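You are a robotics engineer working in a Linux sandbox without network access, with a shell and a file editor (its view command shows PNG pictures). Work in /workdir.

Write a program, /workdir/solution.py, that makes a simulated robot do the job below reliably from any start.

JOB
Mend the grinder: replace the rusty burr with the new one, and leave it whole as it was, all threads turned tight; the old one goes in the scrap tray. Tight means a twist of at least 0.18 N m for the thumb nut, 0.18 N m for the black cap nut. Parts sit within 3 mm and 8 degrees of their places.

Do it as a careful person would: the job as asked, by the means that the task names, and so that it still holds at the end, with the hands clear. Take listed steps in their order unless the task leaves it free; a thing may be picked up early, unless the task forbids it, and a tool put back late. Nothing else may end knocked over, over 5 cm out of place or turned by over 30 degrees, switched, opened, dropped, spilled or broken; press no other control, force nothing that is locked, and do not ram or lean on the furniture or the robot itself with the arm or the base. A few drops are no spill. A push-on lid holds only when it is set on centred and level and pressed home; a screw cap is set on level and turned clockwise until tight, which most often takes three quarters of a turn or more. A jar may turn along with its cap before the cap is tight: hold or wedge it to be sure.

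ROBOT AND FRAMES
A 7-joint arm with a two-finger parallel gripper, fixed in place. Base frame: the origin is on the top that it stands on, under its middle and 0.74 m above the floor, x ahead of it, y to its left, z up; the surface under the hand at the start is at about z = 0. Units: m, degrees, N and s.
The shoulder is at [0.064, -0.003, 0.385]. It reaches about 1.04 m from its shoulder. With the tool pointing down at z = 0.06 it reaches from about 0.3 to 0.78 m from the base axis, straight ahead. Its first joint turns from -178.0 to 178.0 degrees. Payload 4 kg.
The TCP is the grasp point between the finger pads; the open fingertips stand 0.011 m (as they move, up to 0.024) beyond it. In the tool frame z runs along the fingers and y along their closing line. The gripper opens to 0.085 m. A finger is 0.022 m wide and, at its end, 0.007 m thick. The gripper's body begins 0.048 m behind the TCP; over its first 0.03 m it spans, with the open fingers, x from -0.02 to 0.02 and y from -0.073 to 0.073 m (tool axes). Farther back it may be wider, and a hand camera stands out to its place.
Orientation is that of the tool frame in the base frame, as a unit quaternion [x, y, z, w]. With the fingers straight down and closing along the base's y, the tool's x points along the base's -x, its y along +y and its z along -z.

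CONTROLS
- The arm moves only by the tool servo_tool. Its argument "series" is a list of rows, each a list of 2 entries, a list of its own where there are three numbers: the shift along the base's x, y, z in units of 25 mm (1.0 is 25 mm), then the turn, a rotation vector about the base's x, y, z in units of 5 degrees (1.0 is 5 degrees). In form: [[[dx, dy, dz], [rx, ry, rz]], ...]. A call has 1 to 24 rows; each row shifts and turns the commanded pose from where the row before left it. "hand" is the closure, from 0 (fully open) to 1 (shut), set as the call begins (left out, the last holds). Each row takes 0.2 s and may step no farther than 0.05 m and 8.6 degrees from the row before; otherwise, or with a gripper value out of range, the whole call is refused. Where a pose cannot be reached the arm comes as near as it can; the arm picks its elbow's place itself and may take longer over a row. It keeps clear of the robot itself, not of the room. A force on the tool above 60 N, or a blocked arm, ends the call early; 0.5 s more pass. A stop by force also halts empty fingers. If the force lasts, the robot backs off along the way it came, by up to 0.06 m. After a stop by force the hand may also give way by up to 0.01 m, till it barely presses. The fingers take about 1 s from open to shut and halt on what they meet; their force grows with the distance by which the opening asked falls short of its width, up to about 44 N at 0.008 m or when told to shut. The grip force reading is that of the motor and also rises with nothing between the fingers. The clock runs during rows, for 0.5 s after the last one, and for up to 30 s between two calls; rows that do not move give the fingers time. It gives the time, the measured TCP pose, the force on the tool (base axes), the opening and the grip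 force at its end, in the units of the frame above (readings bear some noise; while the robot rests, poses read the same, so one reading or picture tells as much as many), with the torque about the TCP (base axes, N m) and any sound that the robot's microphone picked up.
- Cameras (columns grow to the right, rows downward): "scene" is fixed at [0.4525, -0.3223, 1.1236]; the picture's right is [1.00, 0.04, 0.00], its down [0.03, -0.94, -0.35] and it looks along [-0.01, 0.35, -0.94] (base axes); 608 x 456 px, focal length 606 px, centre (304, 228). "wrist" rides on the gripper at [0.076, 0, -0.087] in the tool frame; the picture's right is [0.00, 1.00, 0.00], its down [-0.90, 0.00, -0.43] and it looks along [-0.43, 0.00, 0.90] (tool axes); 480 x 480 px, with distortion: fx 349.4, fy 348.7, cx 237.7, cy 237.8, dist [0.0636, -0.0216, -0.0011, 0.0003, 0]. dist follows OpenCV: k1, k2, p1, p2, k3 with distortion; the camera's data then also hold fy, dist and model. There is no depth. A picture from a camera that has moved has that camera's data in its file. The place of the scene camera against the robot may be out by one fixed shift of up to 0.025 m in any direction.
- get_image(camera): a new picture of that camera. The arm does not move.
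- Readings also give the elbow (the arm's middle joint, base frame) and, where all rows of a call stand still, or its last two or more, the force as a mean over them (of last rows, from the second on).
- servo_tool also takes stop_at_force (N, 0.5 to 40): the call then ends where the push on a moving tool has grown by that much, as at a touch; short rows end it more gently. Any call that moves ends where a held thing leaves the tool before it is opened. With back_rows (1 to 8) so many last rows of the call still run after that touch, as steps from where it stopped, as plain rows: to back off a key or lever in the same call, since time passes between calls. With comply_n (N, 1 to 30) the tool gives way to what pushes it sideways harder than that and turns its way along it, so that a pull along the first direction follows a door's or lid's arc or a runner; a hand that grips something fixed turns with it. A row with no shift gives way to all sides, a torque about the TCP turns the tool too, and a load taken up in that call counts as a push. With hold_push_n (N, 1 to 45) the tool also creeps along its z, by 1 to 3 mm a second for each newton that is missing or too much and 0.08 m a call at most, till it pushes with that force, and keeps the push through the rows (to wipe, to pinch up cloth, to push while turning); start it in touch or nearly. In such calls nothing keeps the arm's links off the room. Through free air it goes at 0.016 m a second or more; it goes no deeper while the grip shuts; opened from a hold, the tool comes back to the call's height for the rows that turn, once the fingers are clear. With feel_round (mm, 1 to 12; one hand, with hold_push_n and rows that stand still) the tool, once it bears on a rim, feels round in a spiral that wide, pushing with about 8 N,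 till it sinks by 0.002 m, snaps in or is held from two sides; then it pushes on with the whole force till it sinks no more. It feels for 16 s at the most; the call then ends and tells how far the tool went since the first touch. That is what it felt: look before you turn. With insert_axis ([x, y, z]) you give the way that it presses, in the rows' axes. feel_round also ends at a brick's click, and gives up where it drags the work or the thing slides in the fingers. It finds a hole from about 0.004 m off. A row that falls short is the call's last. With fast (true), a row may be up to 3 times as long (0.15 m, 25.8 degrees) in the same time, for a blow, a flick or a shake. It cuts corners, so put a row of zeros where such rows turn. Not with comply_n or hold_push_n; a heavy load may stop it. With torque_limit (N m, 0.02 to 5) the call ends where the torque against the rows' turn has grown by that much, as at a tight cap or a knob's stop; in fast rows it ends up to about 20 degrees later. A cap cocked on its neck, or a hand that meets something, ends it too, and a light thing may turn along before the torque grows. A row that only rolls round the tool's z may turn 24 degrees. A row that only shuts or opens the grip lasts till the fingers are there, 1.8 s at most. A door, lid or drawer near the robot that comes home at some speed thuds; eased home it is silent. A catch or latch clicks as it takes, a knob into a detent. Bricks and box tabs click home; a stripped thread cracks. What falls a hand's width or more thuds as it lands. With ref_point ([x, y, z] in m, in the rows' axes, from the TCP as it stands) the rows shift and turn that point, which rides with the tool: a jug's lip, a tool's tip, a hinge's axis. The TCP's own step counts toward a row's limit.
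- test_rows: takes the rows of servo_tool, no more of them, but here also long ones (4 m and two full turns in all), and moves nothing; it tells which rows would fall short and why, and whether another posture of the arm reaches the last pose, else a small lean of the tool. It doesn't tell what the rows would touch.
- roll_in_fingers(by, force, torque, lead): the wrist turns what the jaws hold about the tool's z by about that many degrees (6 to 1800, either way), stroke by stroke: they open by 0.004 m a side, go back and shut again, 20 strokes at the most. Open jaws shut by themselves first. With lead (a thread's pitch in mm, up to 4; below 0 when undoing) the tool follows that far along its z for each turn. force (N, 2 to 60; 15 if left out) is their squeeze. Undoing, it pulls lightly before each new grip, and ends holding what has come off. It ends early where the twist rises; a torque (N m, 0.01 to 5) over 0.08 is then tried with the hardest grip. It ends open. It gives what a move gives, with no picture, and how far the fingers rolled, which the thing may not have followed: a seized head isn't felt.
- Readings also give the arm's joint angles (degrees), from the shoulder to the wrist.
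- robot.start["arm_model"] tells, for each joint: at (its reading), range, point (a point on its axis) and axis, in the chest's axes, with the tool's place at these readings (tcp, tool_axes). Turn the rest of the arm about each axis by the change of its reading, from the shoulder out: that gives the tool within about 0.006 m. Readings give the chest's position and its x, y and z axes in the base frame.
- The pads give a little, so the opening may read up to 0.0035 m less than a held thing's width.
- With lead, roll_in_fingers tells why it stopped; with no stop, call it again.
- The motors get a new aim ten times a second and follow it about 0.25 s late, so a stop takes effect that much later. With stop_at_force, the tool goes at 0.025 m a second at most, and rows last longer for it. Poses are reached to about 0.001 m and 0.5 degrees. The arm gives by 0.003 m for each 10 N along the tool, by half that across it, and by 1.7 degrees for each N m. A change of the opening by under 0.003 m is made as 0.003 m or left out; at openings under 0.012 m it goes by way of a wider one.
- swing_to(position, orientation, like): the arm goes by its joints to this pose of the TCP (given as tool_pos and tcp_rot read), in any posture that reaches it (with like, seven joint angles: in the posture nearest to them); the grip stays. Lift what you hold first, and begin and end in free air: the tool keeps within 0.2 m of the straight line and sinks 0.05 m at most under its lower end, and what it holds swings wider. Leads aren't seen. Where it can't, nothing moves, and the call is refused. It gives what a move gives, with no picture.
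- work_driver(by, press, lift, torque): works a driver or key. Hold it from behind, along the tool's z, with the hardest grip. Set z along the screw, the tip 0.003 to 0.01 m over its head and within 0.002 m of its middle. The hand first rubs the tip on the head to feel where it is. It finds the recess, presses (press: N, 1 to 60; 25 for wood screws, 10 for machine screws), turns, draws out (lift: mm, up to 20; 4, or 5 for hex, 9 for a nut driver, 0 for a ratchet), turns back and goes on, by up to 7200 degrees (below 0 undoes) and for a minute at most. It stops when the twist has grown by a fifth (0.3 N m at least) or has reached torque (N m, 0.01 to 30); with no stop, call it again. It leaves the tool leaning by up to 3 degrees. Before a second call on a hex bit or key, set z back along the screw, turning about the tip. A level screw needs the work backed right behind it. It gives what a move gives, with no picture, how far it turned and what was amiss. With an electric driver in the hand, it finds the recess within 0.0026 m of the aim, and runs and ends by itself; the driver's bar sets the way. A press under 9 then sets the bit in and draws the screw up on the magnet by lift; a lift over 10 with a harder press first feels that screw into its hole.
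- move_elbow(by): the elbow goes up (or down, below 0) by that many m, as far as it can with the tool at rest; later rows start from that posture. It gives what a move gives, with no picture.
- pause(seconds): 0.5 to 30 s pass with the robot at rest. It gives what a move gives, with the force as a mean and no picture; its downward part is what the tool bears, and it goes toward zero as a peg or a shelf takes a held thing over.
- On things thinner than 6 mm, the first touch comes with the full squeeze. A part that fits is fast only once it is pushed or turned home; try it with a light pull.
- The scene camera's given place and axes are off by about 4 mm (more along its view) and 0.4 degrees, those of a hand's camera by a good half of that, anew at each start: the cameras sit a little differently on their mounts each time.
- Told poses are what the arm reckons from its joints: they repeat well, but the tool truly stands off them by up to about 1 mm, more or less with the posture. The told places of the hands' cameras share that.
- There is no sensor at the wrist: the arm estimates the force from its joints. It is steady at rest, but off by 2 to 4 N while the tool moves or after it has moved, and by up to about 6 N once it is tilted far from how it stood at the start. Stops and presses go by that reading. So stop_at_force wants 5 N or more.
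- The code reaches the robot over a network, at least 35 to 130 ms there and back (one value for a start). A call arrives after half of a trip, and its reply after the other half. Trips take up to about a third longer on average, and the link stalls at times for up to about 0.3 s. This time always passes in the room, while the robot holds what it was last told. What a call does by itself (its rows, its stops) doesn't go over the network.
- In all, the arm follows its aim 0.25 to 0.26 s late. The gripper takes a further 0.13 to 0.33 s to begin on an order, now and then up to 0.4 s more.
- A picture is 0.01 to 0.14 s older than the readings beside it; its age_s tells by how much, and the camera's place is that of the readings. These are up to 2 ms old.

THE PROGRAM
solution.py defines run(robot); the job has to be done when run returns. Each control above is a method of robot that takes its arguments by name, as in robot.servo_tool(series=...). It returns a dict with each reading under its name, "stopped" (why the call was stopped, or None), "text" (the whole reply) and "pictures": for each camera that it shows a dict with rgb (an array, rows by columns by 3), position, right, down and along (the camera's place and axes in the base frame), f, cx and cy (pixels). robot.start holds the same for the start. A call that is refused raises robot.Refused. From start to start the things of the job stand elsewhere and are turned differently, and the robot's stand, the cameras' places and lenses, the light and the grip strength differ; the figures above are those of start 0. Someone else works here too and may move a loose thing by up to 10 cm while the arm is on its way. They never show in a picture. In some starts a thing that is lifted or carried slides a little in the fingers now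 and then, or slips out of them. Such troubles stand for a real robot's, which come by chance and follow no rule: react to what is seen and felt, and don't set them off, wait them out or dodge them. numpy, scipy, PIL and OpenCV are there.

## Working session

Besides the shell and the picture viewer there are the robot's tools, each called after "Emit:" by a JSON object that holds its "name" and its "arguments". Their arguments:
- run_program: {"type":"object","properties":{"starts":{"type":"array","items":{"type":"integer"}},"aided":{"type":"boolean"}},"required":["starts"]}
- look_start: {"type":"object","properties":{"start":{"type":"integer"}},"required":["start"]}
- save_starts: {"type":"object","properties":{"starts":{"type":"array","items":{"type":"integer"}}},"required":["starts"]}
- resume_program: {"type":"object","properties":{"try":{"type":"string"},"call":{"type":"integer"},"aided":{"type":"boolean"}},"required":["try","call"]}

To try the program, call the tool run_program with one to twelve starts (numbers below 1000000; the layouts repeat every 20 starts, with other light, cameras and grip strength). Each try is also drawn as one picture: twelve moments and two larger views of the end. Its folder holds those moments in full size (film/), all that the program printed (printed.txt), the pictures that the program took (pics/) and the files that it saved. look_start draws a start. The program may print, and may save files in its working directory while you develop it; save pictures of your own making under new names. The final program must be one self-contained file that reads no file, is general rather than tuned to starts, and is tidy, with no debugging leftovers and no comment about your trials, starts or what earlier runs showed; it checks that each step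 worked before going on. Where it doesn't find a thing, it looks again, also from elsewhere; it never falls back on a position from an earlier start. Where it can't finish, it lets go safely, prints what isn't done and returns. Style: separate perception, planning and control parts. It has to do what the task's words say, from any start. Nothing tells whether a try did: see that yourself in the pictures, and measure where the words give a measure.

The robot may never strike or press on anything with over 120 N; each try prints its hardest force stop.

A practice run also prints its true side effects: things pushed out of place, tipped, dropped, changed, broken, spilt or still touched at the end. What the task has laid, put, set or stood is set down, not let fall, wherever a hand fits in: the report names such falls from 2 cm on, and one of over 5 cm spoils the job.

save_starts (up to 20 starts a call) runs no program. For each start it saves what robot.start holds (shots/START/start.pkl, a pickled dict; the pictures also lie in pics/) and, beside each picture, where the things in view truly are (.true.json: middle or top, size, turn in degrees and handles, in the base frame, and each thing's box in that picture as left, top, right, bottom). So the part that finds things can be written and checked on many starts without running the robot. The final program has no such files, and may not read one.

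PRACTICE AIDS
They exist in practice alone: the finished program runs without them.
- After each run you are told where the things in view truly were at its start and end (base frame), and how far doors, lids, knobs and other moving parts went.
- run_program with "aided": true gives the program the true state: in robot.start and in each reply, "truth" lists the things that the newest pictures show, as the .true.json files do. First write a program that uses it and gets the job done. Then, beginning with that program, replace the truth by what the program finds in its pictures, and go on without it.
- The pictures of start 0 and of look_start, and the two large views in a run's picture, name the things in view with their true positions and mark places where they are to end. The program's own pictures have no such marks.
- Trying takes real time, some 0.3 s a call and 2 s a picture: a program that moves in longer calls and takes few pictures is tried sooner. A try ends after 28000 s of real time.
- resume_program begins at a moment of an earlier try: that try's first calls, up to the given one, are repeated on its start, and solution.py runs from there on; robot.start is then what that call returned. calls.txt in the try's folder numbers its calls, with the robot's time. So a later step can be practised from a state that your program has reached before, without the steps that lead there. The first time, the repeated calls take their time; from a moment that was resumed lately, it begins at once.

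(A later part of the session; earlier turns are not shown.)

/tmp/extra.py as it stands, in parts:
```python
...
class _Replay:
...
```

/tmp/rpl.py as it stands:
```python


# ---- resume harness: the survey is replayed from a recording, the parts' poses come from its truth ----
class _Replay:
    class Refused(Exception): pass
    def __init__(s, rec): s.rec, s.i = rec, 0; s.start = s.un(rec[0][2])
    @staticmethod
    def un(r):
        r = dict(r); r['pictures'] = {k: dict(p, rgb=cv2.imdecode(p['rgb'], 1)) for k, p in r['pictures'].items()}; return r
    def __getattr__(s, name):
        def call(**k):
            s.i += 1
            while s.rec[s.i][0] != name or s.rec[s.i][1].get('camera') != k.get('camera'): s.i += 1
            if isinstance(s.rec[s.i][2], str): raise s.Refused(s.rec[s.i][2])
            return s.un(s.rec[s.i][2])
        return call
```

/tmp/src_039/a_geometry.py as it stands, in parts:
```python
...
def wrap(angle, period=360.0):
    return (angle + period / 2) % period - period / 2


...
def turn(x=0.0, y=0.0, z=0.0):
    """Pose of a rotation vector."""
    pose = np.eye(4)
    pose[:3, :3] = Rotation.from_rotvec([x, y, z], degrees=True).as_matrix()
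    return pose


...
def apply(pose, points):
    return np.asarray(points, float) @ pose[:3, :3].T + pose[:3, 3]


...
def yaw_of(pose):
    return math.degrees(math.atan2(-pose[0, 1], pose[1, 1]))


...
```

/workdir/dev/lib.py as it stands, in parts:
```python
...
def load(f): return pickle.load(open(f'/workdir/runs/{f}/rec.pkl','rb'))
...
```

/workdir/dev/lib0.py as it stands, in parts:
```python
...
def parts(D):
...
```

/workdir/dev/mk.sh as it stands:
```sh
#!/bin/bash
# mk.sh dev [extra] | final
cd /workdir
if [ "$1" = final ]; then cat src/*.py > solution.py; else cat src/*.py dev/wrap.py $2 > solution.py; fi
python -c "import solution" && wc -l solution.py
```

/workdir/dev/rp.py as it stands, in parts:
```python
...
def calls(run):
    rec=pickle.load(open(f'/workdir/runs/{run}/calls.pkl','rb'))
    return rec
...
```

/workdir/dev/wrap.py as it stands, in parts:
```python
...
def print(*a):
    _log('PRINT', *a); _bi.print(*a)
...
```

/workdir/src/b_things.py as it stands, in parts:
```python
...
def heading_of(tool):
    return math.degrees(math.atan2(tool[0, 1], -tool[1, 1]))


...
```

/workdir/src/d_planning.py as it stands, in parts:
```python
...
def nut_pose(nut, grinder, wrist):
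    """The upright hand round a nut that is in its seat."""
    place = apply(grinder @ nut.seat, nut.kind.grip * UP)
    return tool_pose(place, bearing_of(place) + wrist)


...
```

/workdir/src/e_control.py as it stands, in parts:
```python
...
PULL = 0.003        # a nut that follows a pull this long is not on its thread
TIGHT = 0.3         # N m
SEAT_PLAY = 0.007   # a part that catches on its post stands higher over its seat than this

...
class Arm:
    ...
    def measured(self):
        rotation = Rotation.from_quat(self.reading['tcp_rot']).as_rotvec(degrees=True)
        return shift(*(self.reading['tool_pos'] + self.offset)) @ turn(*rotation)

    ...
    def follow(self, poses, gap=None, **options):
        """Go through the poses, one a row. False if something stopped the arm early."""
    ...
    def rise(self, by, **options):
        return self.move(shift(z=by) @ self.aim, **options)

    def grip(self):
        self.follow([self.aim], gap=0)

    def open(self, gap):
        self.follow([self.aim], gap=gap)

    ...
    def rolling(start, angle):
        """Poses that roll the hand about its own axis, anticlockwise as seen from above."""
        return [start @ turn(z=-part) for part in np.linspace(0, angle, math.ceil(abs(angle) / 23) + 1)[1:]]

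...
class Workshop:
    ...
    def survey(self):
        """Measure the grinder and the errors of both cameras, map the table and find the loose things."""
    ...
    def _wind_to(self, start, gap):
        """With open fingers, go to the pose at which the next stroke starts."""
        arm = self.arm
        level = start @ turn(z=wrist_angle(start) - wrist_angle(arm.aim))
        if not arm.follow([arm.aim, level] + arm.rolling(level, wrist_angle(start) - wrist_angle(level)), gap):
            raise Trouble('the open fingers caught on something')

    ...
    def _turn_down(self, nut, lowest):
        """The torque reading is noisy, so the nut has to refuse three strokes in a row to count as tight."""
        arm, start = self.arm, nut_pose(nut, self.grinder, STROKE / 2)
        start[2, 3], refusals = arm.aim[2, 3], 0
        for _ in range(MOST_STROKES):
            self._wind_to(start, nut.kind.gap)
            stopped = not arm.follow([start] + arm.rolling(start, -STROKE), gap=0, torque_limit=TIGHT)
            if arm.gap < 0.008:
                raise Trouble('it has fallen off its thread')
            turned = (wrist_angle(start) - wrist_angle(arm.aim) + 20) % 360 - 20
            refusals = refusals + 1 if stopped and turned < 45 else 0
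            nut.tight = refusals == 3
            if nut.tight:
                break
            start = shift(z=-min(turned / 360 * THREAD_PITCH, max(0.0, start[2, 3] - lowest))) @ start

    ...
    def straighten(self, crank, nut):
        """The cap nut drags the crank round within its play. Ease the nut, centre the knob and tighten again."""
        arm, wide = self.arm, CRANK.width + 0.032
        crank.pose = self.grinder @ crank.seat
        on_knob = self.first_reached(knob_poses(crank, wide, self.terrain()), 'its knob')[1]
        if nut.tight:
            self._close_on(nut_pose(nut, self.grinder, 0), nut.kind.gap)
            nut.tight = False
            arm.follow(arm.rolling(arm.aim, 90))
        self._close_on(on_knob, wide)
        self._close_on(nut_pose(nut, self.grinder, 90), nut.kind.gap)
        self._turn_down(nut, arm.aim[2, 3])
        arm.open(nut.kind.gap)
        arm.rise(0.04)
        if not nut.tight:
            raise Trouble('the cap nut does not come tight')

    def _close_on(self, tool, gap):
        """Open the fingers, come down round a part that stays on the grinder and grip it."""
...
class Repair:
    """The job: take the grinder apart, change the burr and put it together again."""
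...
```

View /workdir/runs/042_start193/film.png

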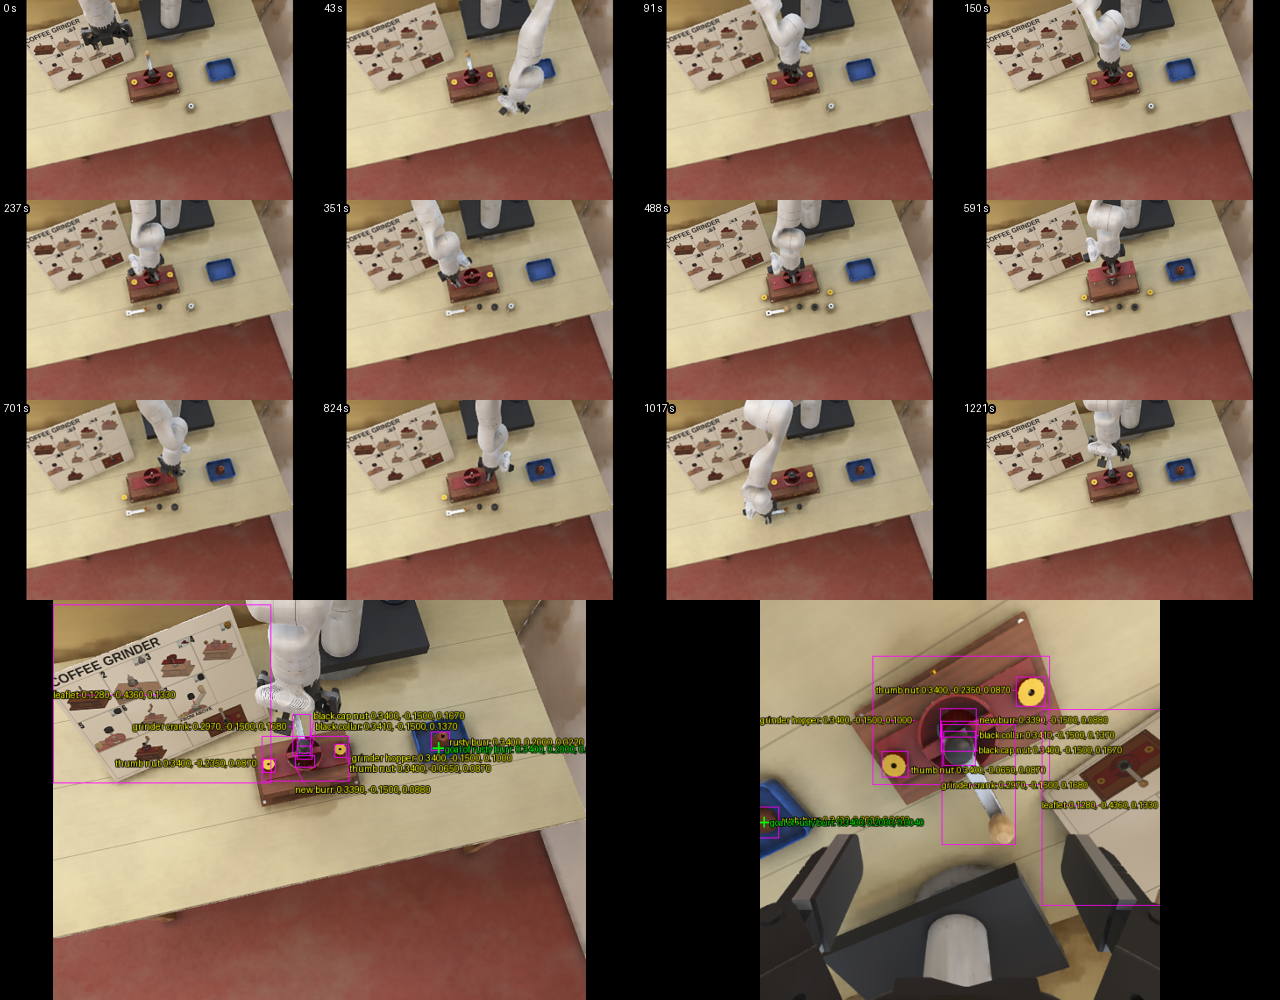

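```bash
cd /workdir; cat > /tmp/exp3.py <<'E'


def _real_run(robot):
    rec = _pickle.load(open('/workdir/runs/039_start173/calls.pkl', 'rb'))
    job = Repair(_Replay(rec)); shop = job.shop
    global _LOG
    keep, _LOG = _LOG, None
    shop.survey(); _LOG = keep
    shop.new_burr.pose = None
    out = open('exp.txt', 'w')
    def yaw(nut):
        place = apply(shop.grinder, nut.seat[:3, 3])
        T = [t for t in robot.get_image(camera='wrist').get('truth') or [] if 'nut' in t['name']]
        return min(T, key=lambda t: np.linalg.norm(np.array(t['centre']) - place))['yaw']
    for i in range(421, 440):
        name, k, _ = rec[i]
        r = getattr(robot, name)(**k)
    arm = shop.arm
    shop.robot = arm.robot = robot; arm.reading = r; arm.aim = arm.measured()
    shop._turn_down(shop.parts[0], 0.184)
    for nut in (shop.parts[0], shop.parts[3]):
        shop._close_on(nut_pose(nut, shop.grinder, 0), nut.kind.gap)
        ys = [yaw(nut)]
        for rep in range(7):
            shop._wind_to(nut_pose(nut, shop.grinder, 0), nut.kind.gap); arm.grip()
            arm.follow(arm.rolling(arm.aim, 80 + 7 * rep)); e = yaw(nut)
            n0 = len(robot.rec)
            shop._turn_down(nut, arm.aim[2, 3]); arm.open(nut.kind.gap)
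            ys.append((e, yaw(nut), (len(robot.rec) - n0) // 2))
        _bi.print(nut.name, ys, file=out, flush=True)
        shop._wind_to(nut_pose(nut, shop.grinder, 0), nut.kind.gap); arm.grip()
        arm.follow(arm.rolling(arm.aim, 70)); arm.follow([arm.aim @ turn(z=10)])
        for step in range(24):
            arm.follow([arm.aim @ turn(z=3.5)])
            r = robot.pause(seconds=1)
            _bi.print('   hand', round(heading_of(arm.aim), 1), round(heading_of(arm.measured()), 1), 'nut', yaw(nut), 'Tz', r['wrist_torque'][2], [l for l in r['text'].split('\n') if 'sound' in l or 'heard' in l], file=out, flush=True)
        arm.open(nut.kind.gap); r = robot.pause(seconds=1)
        _bi.print('   open nut', yaw(nut), 'Tz', r['wrist_torque'][2], file=out, flush=True)
    arm.rise(0.05)
E
cat /tmp/rpl.py /tmp/exp3.py > /tmp/extra.py; dev/mk.sh dev /tmp/extra.py; cp -r src /tmp/src_042
```

```text
1983 solution.py
```

Emit:
{"name": "resume_program", "arguments": {"try": "039_start173", "call": 420, "aided": true}}

```text
start 173: the program ran to its end; ended at 1479 s after 394 calls; force stops 0; side effects: none; picture: runs/043_start173/film.png
truly, at the start (base frame, m): new burr middle [0.494, 0.004, 0.018], turned 77.0 degrees; grinder hopper middle [0.34, -0.15, 0.1], turned 90.0 degrees; black collar middle [0.34, -0.15, 0.137], turned 90.0 degrees; grinder crank middle [0.296, -0.15, 0.168], turned 180.0 degrees; thumb nut middle [0.34, -0.235, 0.087], turned 90.0 degrees; thumb nut middle [0.34, -0.065, 0.087], turned 90.0 degrees; black cap nut middle [0.34, -0.15, 0.167], turned 90.0 degrees; rusty burr middle [0.34, -0.15, 0.088], turned 90.0 degrees; bmill scrap top [0.34, 0.2, 0.004], turned 90.0 degrees
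truly, at the end (base frame, m): new burr middle [0.34, -0.15, 0.088], turned 90.0 degrees; grinder hopper middle [0.339, -0.15, 0.1], turned 90.0 degrees; black collar middle [0.341, -0.15, 0.137], turned 111.0 degrees; grinder crank middle [0.296, -0.146, 0.168], turned 174.0 degrees; thumb nut middle [0.34, -0.235, 0.087], turned 149.0 degrees; thumb nut middle [0.34, -0.065, 0.087], turned 16.0 degrees; black cap nut middle [0.34, -0.15, 0.167], turned -90.0 degrees; rusty burr middle [0.34, 0.2, 0.022], turned 126.0 degrees; bmill scrap top [0.34, 0.2, 0.004], turned 90.0 degrees; leaflet middle [0.128, -0.436, 0.133], turned 103.0 degrees
```

```bash
cd /workdir; cat runs/043_start173/exp.txt
```

```text
cap nut [-89.0, (-18.0, -87.0, 5), (-10.0, -85.0, 5), (-1.0, -86.0, 5), (6.0, -87.0, 5), (11.0, -87.0, 5), (17.0, -85.0, 5), (27.0, -89.0, 5)]
   hand 28.4 29.5 nut -41.0 Tz -0.05 []
   hand 24.9 26.3 nut -45.0 Tz -0.21 []
   hand 21.4 23.0 nut -48.0 Tz 0.08 []
   hand 17.9 19.0 nut -52.0 Tz 0.08 []
   hand 14.4 15.9 nut -55.0 Tz -0.08 []
   hand 10.9 12.1 nut -59.0 Tz 0.05 []
   hand 7.4 8.9 nut -62.0 Tz -0.15 []
   hand 3.9 5.3 nut -65.0 Tz -0.01 []
   hand 0.4 2.2 nut -69.0 Tz -0.04 []
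   hand -3.1 -1.3 nut -72.0 Tz -0.14 []
   hand -6.6 -4.6 nut -74.0 Tz 0.05 []
   hand -10.1 -8.0 nut -76.0 Tz 0.01 []
   hand -13.6 -11.7 nut -79.0 Tz 0.48 []
   hand -17.1 -15.2 nut -82.0 Tz 0.04 []
   hand -20.6 -18.6 nut -83.0 Tz 0.01 []
   hand -24.1 -22.1 nut -85.0 Tz 0.0 []
   hand -27.6 -25.4 nut -88.0 Tz -0.08 []
   hand -31.1 -29.0 nut -89.0 Tz -0.12 []
   hand -34.6 -32.2 nut -89.0 Tz 0.17 []
   hand -38.1 -36.4 nut -90.0 Tz 0.23 []
   hand -41.6 -39.2 nut -90.0 Tz 0.33 []
   hand -45.1 -43.1 nut -90.0 Tz -0.14 []
   hand -48.6 -46.8 nut -90.0 Tz 0.12 []
   hand -52.1 -50.3 nut -91.0 Tz 0.21 []
   open nut -91.0 Tz 0.02
left thumb nut [174.0, (-115.0, 152.0, 5), (-155.0, 151.0, 5), (-148.0, 150.0, 5), (-141.0, 166.0, 5), (-88.0, 154.0, 5), (-90.0, 151.0, 5), (-121.0, 153.0, 5)]
   hand 16.6 17.6 nut -150.0 Tz -0.03 []
   hand 13.1 14.1 nut -153.0 Tz -0.03 []
   hand 9.6 10.4 nut -157.0 Tz 0.1 []
   hand 6.1 6.8 nut -160.0 Tz -0.01 []
   hand 2.6 3.4 nut -164.0 Tz -0.04 []
   hand -0.9 0.0 nut -167.0 Tz -0.13 []
   hand -4.4 -3.3 nut -170.0 Tz 0.12 []
   hand -7.9 -6.8 nut -174.0 Tz 0.22 []
   hand -11.4 -10.6 nut -175.0 Tz 0.21 []
   hand -14.9 -14.1 nut -174.0 Tz 0.14 []
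   hand -18.4 -17.6 nut -177.0 Tz 0.09 []
   hand -21.9 -20.7 nut -180.0 Tz 0.02 []
   hand -25.4 -24.2 nut 177.0 Tz 0.11 []
   hand -28.9 -27.5 nut 174.0 Tz -0.39 []
   hand -32.4 -31.3 nut 171.0 Tz 0.3 []
   hand -35.9 -34.7 nut 168.0 Tz 0.4 []
   hand -39.4 -37.9 nut 165.0 Tz 0.2 []
   hand -42.9 -41.4 nut 162.0 Tz 0.04 []
   hand -46.4 -44.6 nut 159.0 Tz 0.6 []
   hand -49.9 -48.7 nut 156.0 Tz 0.41 []
   hand -53.4 -51.4 nut 153.0 Tz 0.49 []
   hand -56.9 -54.7 nut 150.0 Tz 0.29 []
   hand -60.4 -58.4 nut 149.0 Tz 0.5 []
   hand -63.9 -62.1 nut 149.0 Tz 0.17 []
   open nut 149.0 Tz 0.14
```

```bash
cd /workdir; cat > /tmp/t44.py <<'E'
import pickle,glob,numpy as np,re
from scipy.spatial.transform import Rotation
def head(r):
    R=Rotation.from_quat(r['tcp_rot']).as_matrix(); return np.degrees(np.arctan2(R[0,1],-R[1,1]))
for run in sorted(glob.glob('runs/039_*')+glob.glob('runs/042_*')+glob.glob('runs/038_*')):
    rec=pickle.load(open(run+'/calls.pkl','rb')); seqs=[];cur=[];gf=[];last=0
    for i,(n,k,r) in enumerate(rec):
        if n=='servo_tool' and 'torque_limit' in k and 'hand' in k:
            if i-last>2 and cur: seqs.append(cur);cur=[]
            last=i; gf.append(r['grasp_force'])
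            t=(head(rec[i-1][2])-head(r)+20)%360-20
            cur.append(f'{t:.0f}' if r['stopped'] else '.')
    seqs.append(cur)
    print(run[5:],f'grip {np.median(gf):.0f}',' | '.join(' '.join(s) for s in seqs))
E
python /tmp/t44.py
```

```text
038_start152 grip 43 . . . 198 . . 201 8 27 3 | . . . . . . 95 11 17 20 | . . . . . 113 277 5 3 2
038_start153 grip 40 . . . . . . 138 7 10 11 | . . . . . . 132 1 1 1 | . . . . . . 82 8 9 13
038_start154 grip 34 . . . . . . 115 4 23 26 | . . . . . . 85 7 13 18 | . . . . . . 71 14 18 22
038_start155 grip 37 . . . . . . 87 6 12 19 | . . . . . . 92 6 3 9 | . . . . . . 94 17 23 17
038_start156 grip nan 
038_start157 grip 35 222 . . . 202 . 276 1 2 2 | . . . 46 . . . 42 4 49 4 5 5 | . 112 . . . . 284 21 16 18
038_start158 grip 34 . . . . . . 89 3 1 1 | . . . . . . 123 2 1 4 | . . . . . 246 50 90 5 8 4
038_start159 grip 31 . . . . . . 81 23 2 27 | . . . . . . 300 34 6 3 | . . . 55 . . . 27 31 4
038_start160 grip 39 . . . . . . 118 32 2 3 | . . . . . . 130 -0 -0 0 | . . . . . . 85 2 2 1
038_start161 grip 44 . . . . . . 88 7 24 1 | . . . . . . 106 1 19 3 | 119 . . . . . 235 25 17 3
038_start162 grip 41 53 11 . . . 300 . . 37 1 0 | 82 . . . . 184 . 56 85 3 6 11 | 160 . 55 . 44 170 90 . . 129 27 14 2
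038_start171 grip 41 . . . . . . 111 23 24 1 | . . . . . . 96 17 22 21 | . . . . 32 . . 49 18 19 24
039_start164 grip 39 . . . . . . 84 8 23 25 | . . . . . . 232 10 9 10 | . . . 37 98 . 283 265 4 2 1
039_start165 grip 42 . . . . . . 73 48 6 5 5 | . . . . . 23 112 163 126 4 4 0 | 263 . . . . 297 117 21 4 11
039_start166 grip 42 . . . . . 266 115 0 28 1 | . . . . . . 86 27 2 5 | . 86 55 . . 201 64 . 272 13 7 2
039_start169 grip 36 . . 78 . . . . 18 6 15 | . . . . . . 109 25 26 2 | . . . . . . 73 47 1 1 2
039_start170 grip 43 . . . . . . 78 4 35 0 | . . . . . . 96 13 17 4 | . . . . . . 85 2 4 1
039_start173 grip 42 . . . . . . 98 2 11 10 | . . . . . . 112 1 4 4 | . . . . . . 82 9 10 14
039_start174 grip 33 . . . . . . 101 18 20 21 | . . . . . . 84 26 3 5 | . . . . . . 91 8 12 19
039_start175 grip 34 . . . . . . 134 1 3 1 | . . . . . 45 . 90 3 7 7 | . . 56 . . . . . 25 3 35
039_start176 grip 44 . . . . 253 . 122 1 21 24 | . . 207 . . . . 159 2 25 1 | . 90 . . . . . 2 9 19
039_start177 grip 40 . . . . . . 89 1 0 0 | . . . . . . 86 27 3 19 | . . . . . . 82 1 11 19
039_start178 grip 40 . . . . . . 97 3 8 12 | . . . . . . 94 1 1 4 | . . . . . . 90 2 6 8
039_start182 grip 38 . . . . . . 96 4 2 0 | . . . . . . 91 14 19 21 | . . . . . . 89 5 9 11
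042_start183 grip 34 . . . . . . 95 9 2 6 | . . . . . . 95 10 14 16 | . . . . . . 90 1 2 3 | 50 22 13 26
042_start184 grip 30 38 . . 278 . 42 . 31 . 58 18 29 22 | . . . 56 . 61 98 . 166 16 28 2 | . . . 46 . 247 . 81 2 3 1 | 69 4 37 7
042_start185 grip 40 . . . . . . 101 19 22 23 | . . . . . . . 75 1 3 0 | . . . . . . 96 9 8 5 | 66 19 10 9
042_start193 grip 39 . . . . . . 71 46 4 6 8 | . . . . . . 90 20 4 7 | . . . . . . 93 5 2 3 | 51 30 13 14
numpy/_core/fromnumeric.py:3860: RuntimeWarning: Mean of empty slice.
  return _methods._mean(a, axis=axis, dtype=dtype,
numpy/_core/_methods.py:144: RuntimeWarning: invalid value encountered in scalar divide
  ret = ret.dtype.type(ret / rcount)
```

```bash
cd /workdir; grep -il "crack" runs/*/log.txt | head; cat > /tmp/exp4.py <<'E'


def _real_run(robot):
    job = Repair(robot); shop = job.shop; arm = shop.arm
    shop.survey()
    out = open('exp.txt', 'w')
    def P(*a): _bi.print(*a, file=out, flush=True)
    def yaw(nut):
        place = apply(shop.grinder, nut.seat[:3, 3])
        T = [t for t in robot.get_image(camera='wrist').get('truth') or [] if 'nut' in t['name']]
        return wrap(min(T, key=lambda t: np.linalg.norm(np.array(t['centre']) - place))['yaw'] - round(yaw_of(shop.grinder)))
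    def sounds(): return [l for l in arm.reading['text'].split('\n') if 'sound' in l or 'crack' in l]
    def stroke(nut, angle, wrist=100, per=23, **o):
        start = nut_pose(nut, shop.grinder, wrist)
        shop._wind_to(start, nut.kind.gap)
        ok = arm.follow([start] + [start @ turn(z=-p) for p in np.linspace(0, angle, math.ceil(abs(angle) / per) + 1)[1:]], gap=0, **o)
        return f"{yaw(nut):.0f}{'' if ok else '*'}({arm.reading['wrist_torque'][2]})" + str(sounds() or '')
    for nut in (shop.parts[0], shop.parts[3]):
        shop._close_on(nut_pose(nut, shop.grinder, 100), nut.kind.gap)
        P(nut.name, 'grip', arm.reading['grasp_force'], 'as was', yaw(nut))
        P('  slow 20', stroke(nut, -20, per=4), 'slow 40', stroke(nut, -40, per=4), 'fast 46', stroke(nut, -46), stroke(nut, -46), 'fast 200', stroke(nut, -200))
        P('  limits', *[f'{l}:' + stroke(nut, -92, torque_limit=l) for l in (0.4, 0.5, 0.6, 0.7, 0.9)])
        P('  back', stroke(nut, 100, wrist=0))
        for torque in (0.2, 0.3):
            shop._wind_to(nut_pose(nut, shop.grinder, 0), nut.kind.gap)
            arm.reading = r = robot.roll_in_fingers(by=150, force=60, torque=torque, lead=1); arm.aim = arm.measured()
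            P('  roll', torque, yaw(nut), r['stopped'], '|'.join(l for l in r['text'].split('\n') if not l.startswith(('time', 'tool_pos', 'tcp', 'contact', 'finger', 'grasp', 'joint', 'elbow', 'chest'))))
        arm.open(nut.kind.gap)
    arm.rise(0.05)
E
dev/mk.sh dev /tmp/exp4.py
```

```text
1957 solution.py
```

Emit:
{"name": "run_program", "arguments": {"starts": [184,176], "aided": true}}

```text
start 184: the program ran to its end; ended at 247 s after 117 calls; force stops 0; side effects: none; picture: runs/044_start184/film.png
truly, at the start (base frame, m): new burr middle [0.634, -0.017, 0.018], turned -141.0 degrees; grinder hopper middle [0.45, 0.16, 0.1], turned 0.0 degrees; black collar middle [0.45, 0.16, 0.137], turned 0.0 degrees; grinder crank middle [0.45, 0.204, 0.168], turned 90.0 degrees; thumb nut middle [0.365, 0.16, 0.087], turned 0.0 degrees; thumb nut middle [0.535, 0.16, 0.087], turned 0.0 degrees; black cap nut middle [0.45, 0.16, 0.167], turned 0.0 degrees; rusty burr middle [0.45, 0.16, 0.088], turned 0.0 degrees; bmill scrap top [0.8, 0.16, 0.004], turned 0.0 degrees; leaflet middle [0.289, 0.404, 0.133], turned 3.0 degrees
truly, at the end (base frame, m): new burr middle [0.634, -0.017, 0.018], turned -141.0 degrees; grinder hopper middle [0.45, 0.16, 0.1], turned 0.0 degrees; black collar middle [0.45, 0.16, 0.137], turned 0.0 degrees; grinder crank middle [0.45, 0.204, 0.168], turned 90.0 degrees; thumb nut middle [0.365, 0.16, 0.087], turned -31.0 degrees; thumb nut middle [0.535, 0.16, 0.087], turned 0.0 degrees; black cap nut middle [0.45, 0.16, 0.167], turned -11.0 degrees; rusty burr middle [0.45, 0.16, 0.088], turned 0.0 degrees; bmill scrap top [0.8, 0.16, 0.004], turned 0.0 degrees; leaflet middle [0.289, 0.404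, 0.133], turned 3.0 degrees

start 176: the program ran to its end; ended at 243 s after 117 calls; force stops 0; side effects: none; picture: runs/044_start176/film.png
truly, at the start (base frame, m): new burr middle [0.354, 0.385, 0.018], turned 102.0 degrees; grinder hopper middle [0.55, 0.34, 0.1], turned -180.0 degrees; black collar middle [0.55, 0.34, 0.137], turned 180.0 degrees; grinder crank middle [0.55, 0.296, 0.168], turned -90.0 degrees; thumb nut middle [0.635, 0.34, 0.087], turned -180.0 degrees; thumb nut middle [0.465, 0.34, 0.087], turned -180.0 degrees; black cap nut middle [0.55, 0.34, 0.167], turned -180.0 degrees; rusty burr middle [0.55, 0.34, 0.088], turned -180.0 degrees; bmill scrap top [0.2, 0.34, 0.004], turned 180.0 degrees; scrap tray middle [0.2, 0.34, 0.015], turned 180.0 degrees
truly, at the end (base frame, m): new burr middle [0.354, 0.385, 0.018], turned 102.0 degrees; grinder hopper middle [0.55, 0.34, 0.1], turned 180.0 degrees; black collar middle [0.55, 0.34, 0.137], turned 180.0 degrees; grinder crank middle [0.55, 0.296, 0.168], turned -90.0 degrees; thumb nut middle [0.635, 0.34, 0.087], turned 151.0 degrees; thumb nut middle [0.465, 0.34, 0.087], turned -180.0 degrees; black cap nut middle [0.55, 0.34, 0.167], turned 163.0 degrees; rusty burr middle [0.55, 0.34, 0.088], turned -180.0 degrees; bmill scrap top [0.2, 0.34, 0.004], turned 180.0 degrees; leaflet middle [0.841, 0.142, 0.133], turned 179.0 degrees
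```

```bash
cd /workdir; cat runs/044_start*/exp.txt
```

```text
cap nut grip 43.5 as was 0.0
  slow 20 -12(0.08) slow 40 -24(0.14) fast 46 -27(0.06) -28(0.18) fast 200 -31(0.28)
  limits 0.4:-31*(-0.17) 0.5:-32*(-0.17) 0.6:-32*(-0.23) 0.7:-32(0.02) 0.9:-33(0.02)
  back 13(-0.14)
  roll 0.2 -3.0 the twist at the wrist rose to the torque asked for mean force: [-0.63, 0.7, -0.5]|wrist_torque: [-0.2, -0.07, -0.07]|strokes: 2|stopped: the twist at the wrist rose to the torque asked for
  roll 0.3 -17.0 the twist at the wrist rose to the torque asked for mean force: [0.18, 1.06, 0.27]|wrist_torque: [-0.09, -0.03, -0.02]|strokes: 2|stopped: the twist at the wrist rose to the torque asked for
left thumb nut grip 44.0 as was 0.0
  slow 20 -9(-0.26) slow 40 -21(0.25) fast 46 -30(-0.39) -34(-0.2) fast 200 -35(0.28)
  limits 0.4:-35*(-0.01) 0.5:-35*(0.16) 0.6:-35*(0.07) 0.7:-35*(-0.1) 0.9:-36(-0.33)
  back 62(-0.16)
  roll 0.2 -27.0 the twist at the wrist rose to the torque asked for mean force: [-0.01, 1.0, -0.12]|wrist_torque: [-0.03, -0.08, -0.09]|strokes: 3|stopped: the twist at the wrist rose to the torque asked for
  roll 0.3 -29.0 the twist at the wrist rose to the torque asked for mean force: [-0.1, 0.54, 0.75]|wrist_torque: [-0.07, -0.06, -0.19]|strokes: 2|stopped: the twist at the wrist rose to the torque asked for
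cap nut grip 29.7 as was 0.0
  slow 20 -11(0.43) slow 40 -20(0.44) fast 46 -22(0.22) -23(0.35) fast 200 -27(-0.03)
  limits 0.4:-27*(-0.25) 0.5:-27*(-0.39) 0.6:-27*(-0.35) 0.7:-28(0.19) 0.9:-28(0.01)
  back -1(-0.13)
  roll 0.2 -4.0 the twist at the wrist rose to the torque asked for mean force: [-0.89, -0.4, -1.19]|wrist_torque: [0.25, -0.06, -0.13]|strokes: 2|stopped: the twist at the wrist rose to the torque asked for
  roll 0.3 -11.0 the twist at the wrist rose to the torque asked for mean force: [-1.08, 1.08, 0.26]|wrist_torque: [-0.05, -0.05, 0.02]|strokes: 2|stopped: the twist at the wrist rose to the torque asked for
left thumb nut grip 29.4 as was 0.0
  slow 20 -7(-0.07) slow 40 -23(0.14) fast 46 -27(0.32) -28(0.14) fast 200 -33(0.03)
  limits 0.4:-34*(-0.01) 0.5:-34*(-0.26) 0.6:-34(-0.27) 0.7:-34(-0.31) 0.9:-34(0.05)
  back 60(-0.14)
  roll 0.2 -26.0 the twist at the wrist rose to the torque asked for mean force: [-0.59, 0.07, -0.8]|wrist_torque: [0.1, -0.1, -0.25]|strokes: 3|stopped: the twist at the wrist rose to the torque asked for
  roll 0.3 -31.0 the twist at the wrist rose to the torque asked for mean force: [0.23, -0.12, -0.71]|wrist_torque: [0.06, 0.01, -0.11]|strokes: 3|stopped: the twist at the wrist rose to the torque asked for
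```

```bash
cd /workdir; python - <<'E'
p='src/e_control.py'
s=open(p).read()
s=s.replace("""TIGHT = 0.3         # N m
""","""SNUG = 0.3          # N m: the twist at which a stroke ends
FIRM = 0.7          # N m: the most for the last turn of a nut
""")
s=s.replace("torque_limit=TIGHT","torque_limit=SNUG")
s=s.replace('''        """The torque reading is noisy, so the nut has to refuse three strokes in a row to count as tight."""
''','''        """The torque reading is noisy, so the nut has to refuse three strokes in a row and then gets a firm turn."""
''')
s=s.replace('''            nut.tight = refusals == 3
            if nut.tight:
                break
''','''            if refusals == 3:
                arm.follow(arm.rolling(arm.aim, -45), torque_limit=FIRM)
                nut.tight = True
                return
''')
s=s.replace('''            self._close_on(nut_pose(nut, self.grinder, 0), nut.kind.gap)
            nut.tight = False
            arm.follow(arm.rolling(arm.aim, 90))
''','''            self._close_on(nut_pose(nut, self.grinder, -90), nut.kind.gap)
            nut.tight = False
            arm.follow(arm.rolling(arm.aim, 180))
''')
open(p,'w').write(s)
E
grep -n "TIGHT" src/*.py; awk 'length>120' src/*.py; sed -n '/def screw_on/,/def recover/p' src/e_control.py
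cat > /tmp/exp5.py <<'E'


def _real_run(robot):
    job = Repair(robot); shop = job.shop; arm = shop.arm
    shop.survey()
    out = open('exp.txt', 'w')
    def P(*a): _bi.print(*a, file=out, flush=True)
    def yaw(nut):
        place = apply(shop.grinder, nut.seat[:3, 3])
        T = robot.get_image(camera='wrist').get('truth') or []
        return wrap(min([t for t in T if 'nut' in t['name']], key=lambda t: np.linalg.norm(np.array(t['centre']) - place))['yaw'] - round(yaw_of(shop.grinder))), [t['yaw'] for t in T if 'crank' in t['name']]
    cap, crank, _, left, right = shop.parts[:5]
    for nut in (left, right):
        ys = []
        for rep in range(3):
            shop._close_on(nut_pose(nut, shop.grinder, 0), nut.kind.gap); arm.follow(arm.rolling(arm.aim, 100 + 9 * rep)); e = yaw(nut)[0]
            shop._turn_down(nut, arm.aim[2, 3]); arm.open(nut.kind.gap); ys.append((e, yaw(nut)[0]))
        P(nut.name, arm.reading['grasp_force'], ys)
    cap.tight = True
    td = shop._turn_down
    def spy(*a): P('  eased', yaw(cap)); return td(*a)
    shop._turn_down = spy
    for rep in range(3):
        shop.straighten(crank, cap); P('cap', yaw(cap))
E
dev/mk.sh dev /tmp/exp5.py
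```

```text
    def screw_on(self, nut, seated):
        """Start the nut on its thread and turn it clockwise till it is tight."""
        self._start_thread(seated)
        self.load, nut.last = None, self.grinder @ nut.seat
        self._turn_down(nut, seated[2, 3])
        self.load = nut

    def _turn_down(self, nut, lowest):
        """The torque reading is noisy, so the nut has to refuse three strokes in a row and then gets a firm turn."""
        arm, start = self.arm, nut_pose(nut, self.grinder, STROKE / 2)
        start[2, 3], refusals = arm.aim[2, 3], 0
        for _ in range(MOST_STROKES):
            self._wind_to(start, nut.kind.gap)
            stopped = not arm.follow([start] + arm.rolling(start, -STROKE), gap=0, torque_limit=SNUG)
            if arm.gap < 0.008:
                raise Trouble('it has fallen off its thread')
            turned = (wrist_angle(start) - wrist_angle(arm.aim) + 20) % 360 - 20
            refusals = refusals + 1 if stopped and turned < 45 else 0
            if refusals == 3:
                arm.follow(arm.rolling(arm.aim, -45), torque_limit=FIRM)
                nut.tight = True
                return
            start = shift(z=-min(turned / 360 * THREAD_PITCH, max(0.0, start[2, 3] - lowest))) @ start

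    def _start_thread(self, seated):
        """Press the nut on its post and turn it, till it holds against a light pull."""
        arm, above = self.arm, self.arm.aim
        for attempt in range(5):
            arm.move(placed_at(arm.aim, [*arm.aim[:2, 3], seated[2, 3]]), step=0.001, force=6)
            if attempt > 1:
                arm.follow([arm.aim] * 2, hold_push_n=8, feel_round=3)
            if arm.height < seated[2, 3] + 0.0015:
                break
            pressed = shift(z=-0.002) @ arm.aim
            arm.follow([pressed] + arm.rolling(pressed, STROKE / 2 - wrist_angle(pressed)))
            arm.follow(arm.rolling(arm.aim, -STROKE), torque_limit=SNUG)
            low = placed_at(arm.aim, [*arm.aim[:2, 3], arm.height])
            arm.follow([shift(z=PULL) @ low] * 3)
            if arm.height - low[2, 3] < PULL / 2:
                arm.move(low)
                return
        arm.move(placed_at(arm.aim, [*arm.aim[:2, 3], above[2, 3]]), force=20)
        raise Trouble('it does not take the thread')

    def straighten(self, crank, nut):
        """The cap nut drags the crank round within its play. Ease the nut, centre the knob and tighten again."""
        arm, wide = self.arm, CRANK.width + 0.032
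        crank.pose = self.grinder @ crank.seat
        on_knob = self.first_reached(knob_poses(crank, wide, self.terrain()), 'its knob')[1]
        if nut.tight:
            self._close_on(nut_pose(nut, self.grinder, -90), nut.kind.gap)
            nut.tight = False
            arm.follow(arm.rolling(arm.aim, 180))
        self._close_on(on_knob, wide)
        self._close_on(nut_pose(nut, self.grinder, 90), nut.kind.gap)
        self._turn_down(nut, arm.aim[2, 3])
        arm.open(nut.kind.gap)
        arm.rise(0.04)
        if not nut.tight:
            raise Trouble('the cap nut does not come tight')

    def _close_on(self, tool, gap):
        """Open the fingers, come down round a part that stays on the grinder and grip it."""
        arm = self.arm
        arm.open(gap)
        self.travel(shift(z=0.04) @ tool)
        if not arm.move(tool, force=8):
            raise Trouble('the fingers met something before they were round it')
        arm.grip()
        if arm.gap < 0.016:
            raise Trouble('the fingers did not close on it')

    def recover(self):
1954 solution.py
```

Emit:
{"name": "run_program", "arguments": {"starts": [184,173], "aided": true}}

```text
start 184: the program ran to its end; ended at 455 s after 242 calls; force stops 0; side effects: none; picture: runs/045_start184/film.png
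truly, at the start (base frame, m): new burr middle [0.634, -0.017, 0.018], turned -141.0 degrees; grinder hopper middle [0.45, 0.16, 0.1], turned 0.0 degrees; black collar middle [0.45, 0.16, 0.137], turned 0.0 degrees; grinder crank middle [0.45, 0.204, 0.168], turned 90.0 degrees; thumb nut middle [0.365, 0.16, 0.087], turned 0.0 degrees; thumb nut middle [0.535, 0.16, 0.087], turned 0.0 degrees; black cap nut middle [0.45, 0.16, 0.167], turned 0.0 degrees; rusty burr middle [0.45, 0.16, 0.088], turned 0.0 degrees; bmill scrap top [0.8, 0.16, 0.004], turned 0.0 degrees; leaflet middle [0.289, 0.404, 0.133], turned 3.0 degrees
truly, at the end (base frame, m): new burr middle [0.634, -0.017, 0.018], turned -141.0 degrees; grinder hopper middle [0.45, 0.16, 0.1], turned 0.0 degrees; black collar middle [0.45, 0.16, 0.137], turned 0.0 degrees; grinder crank middle [0.451, 0.203, 0.168], turned 89.0 degrees; thumb nut middle [0.365, 0.16, 0.087], turned -33.0 degrees; thumb nut middle [0.535, 0.16, 0.087], turned -32.0 degrees; black cap nut middle [0.45, 0.16, 0.167], turned -26.0 degrees; rusty burr middle [0.45, 0.16, 0.088], turned 0.0 degrees; bmill scrap top [0.8, 0.16, 0.004], turned 0.0 degrees; leaflet middle [0.289, 0.404, 0.133], turned 3.0 degrees; scrap tray middle [0.8, 0.16, 0.015], turned 0.0 degrees

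start 173: the program ran to its end; ended at 418 s after 236 calls; force stops 0; side effects: none; picture: runs/045_start173/film.png
truly, at the start (base frame, m): new burr middle [0.494, 0.004, 0.018], turned 77.0 degrees; grinder hopper middle [0.34, -0.15, 0.1], turned 90.0 degrees; black collar middle [0.34, -0.15, 0.137], turned 90.0 degrees; grinder crank middle [0.296, -0.15, 0.168], turned 180.0 degrees; thumb nut middle [0.34, -0.235, 0.087], turned 90.0 degrees; thumb nut middle [0.34, -0.065, 0.087], turned 90.0 degrees; black cap nut middle [0.34, -0.15, 0.167], turned 90.0 degrees; rusty burr middle [0.34, -0.15, 0.088], turned 90.0 degrees; bmill scrap top [0.34, 0.2, 0.004], turned 90.0 degrees
truly, at the end (base frame, m): new burr middle [0.494, 0.004, 0.018], turned 77.0 degrees; grinder hopper middle [0.34, -0.15, 0.1], turned 90.0 degrees; black collar middle [0.34, -0.15, 0.137], turned 90.0 degrees; grinder crank middle [0.296, -0.15, 0.168], turned -180.0 degrees; thumb nut middle [0.34, -0.235, 0.087], turned 52.0 degrees; thumb nut middle [0.34, -0.065, 0.087], turned 54.0 degrees; black cap nut middle [0.34, -0.15, 0.167], turned 57.0 degrees; rusty burr middle [0.34, -0.15, 0.088], turned 90.0 degrees; bmill scrap top [0.34, 0.2, 0.004], turned 90.0 degrees; leaflet middle [0.128, -0.436, 0.133], turned 103.0 degrees; scrap tray middle [0.34, 0.2, 0.015], turned 90.0 degrees
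```

```bash
cd /workdir; cat runs/045_start*/exp.txt
```

```text
left thumb nut 0.1 [(100.0, -35.0), (46.0, -38.0), (55.0, -38.0)]
right thumb nut 0.0 [(101.0, -37.0), (73.0, -37.0), (81.0, -36.0)]
  eased (-180.0, [180.0])
cap (-33.0, [180.0])
  eased (127.0, [-180.0])
cap (-34.0, [-180.0])
  eased (126.0, [-180.0])
cap (-33.0, [-180.0])
left thumb nut 0.1 [(104.0, -31.0), (68.0, -30.0), (78.0, -33.0)]
right thumb nut 0.0 [(98.0, -34.0), (14.0, -30.0), (68.0, -32.0)]
  eased (-180.0, [89.0])
cap (-25.0, [89.0])
  eased (135.0, [89.0])
cap (-25.0, [89.0])
  eased (137.0, [89.0])
cap (-26.0, [89.0])
```

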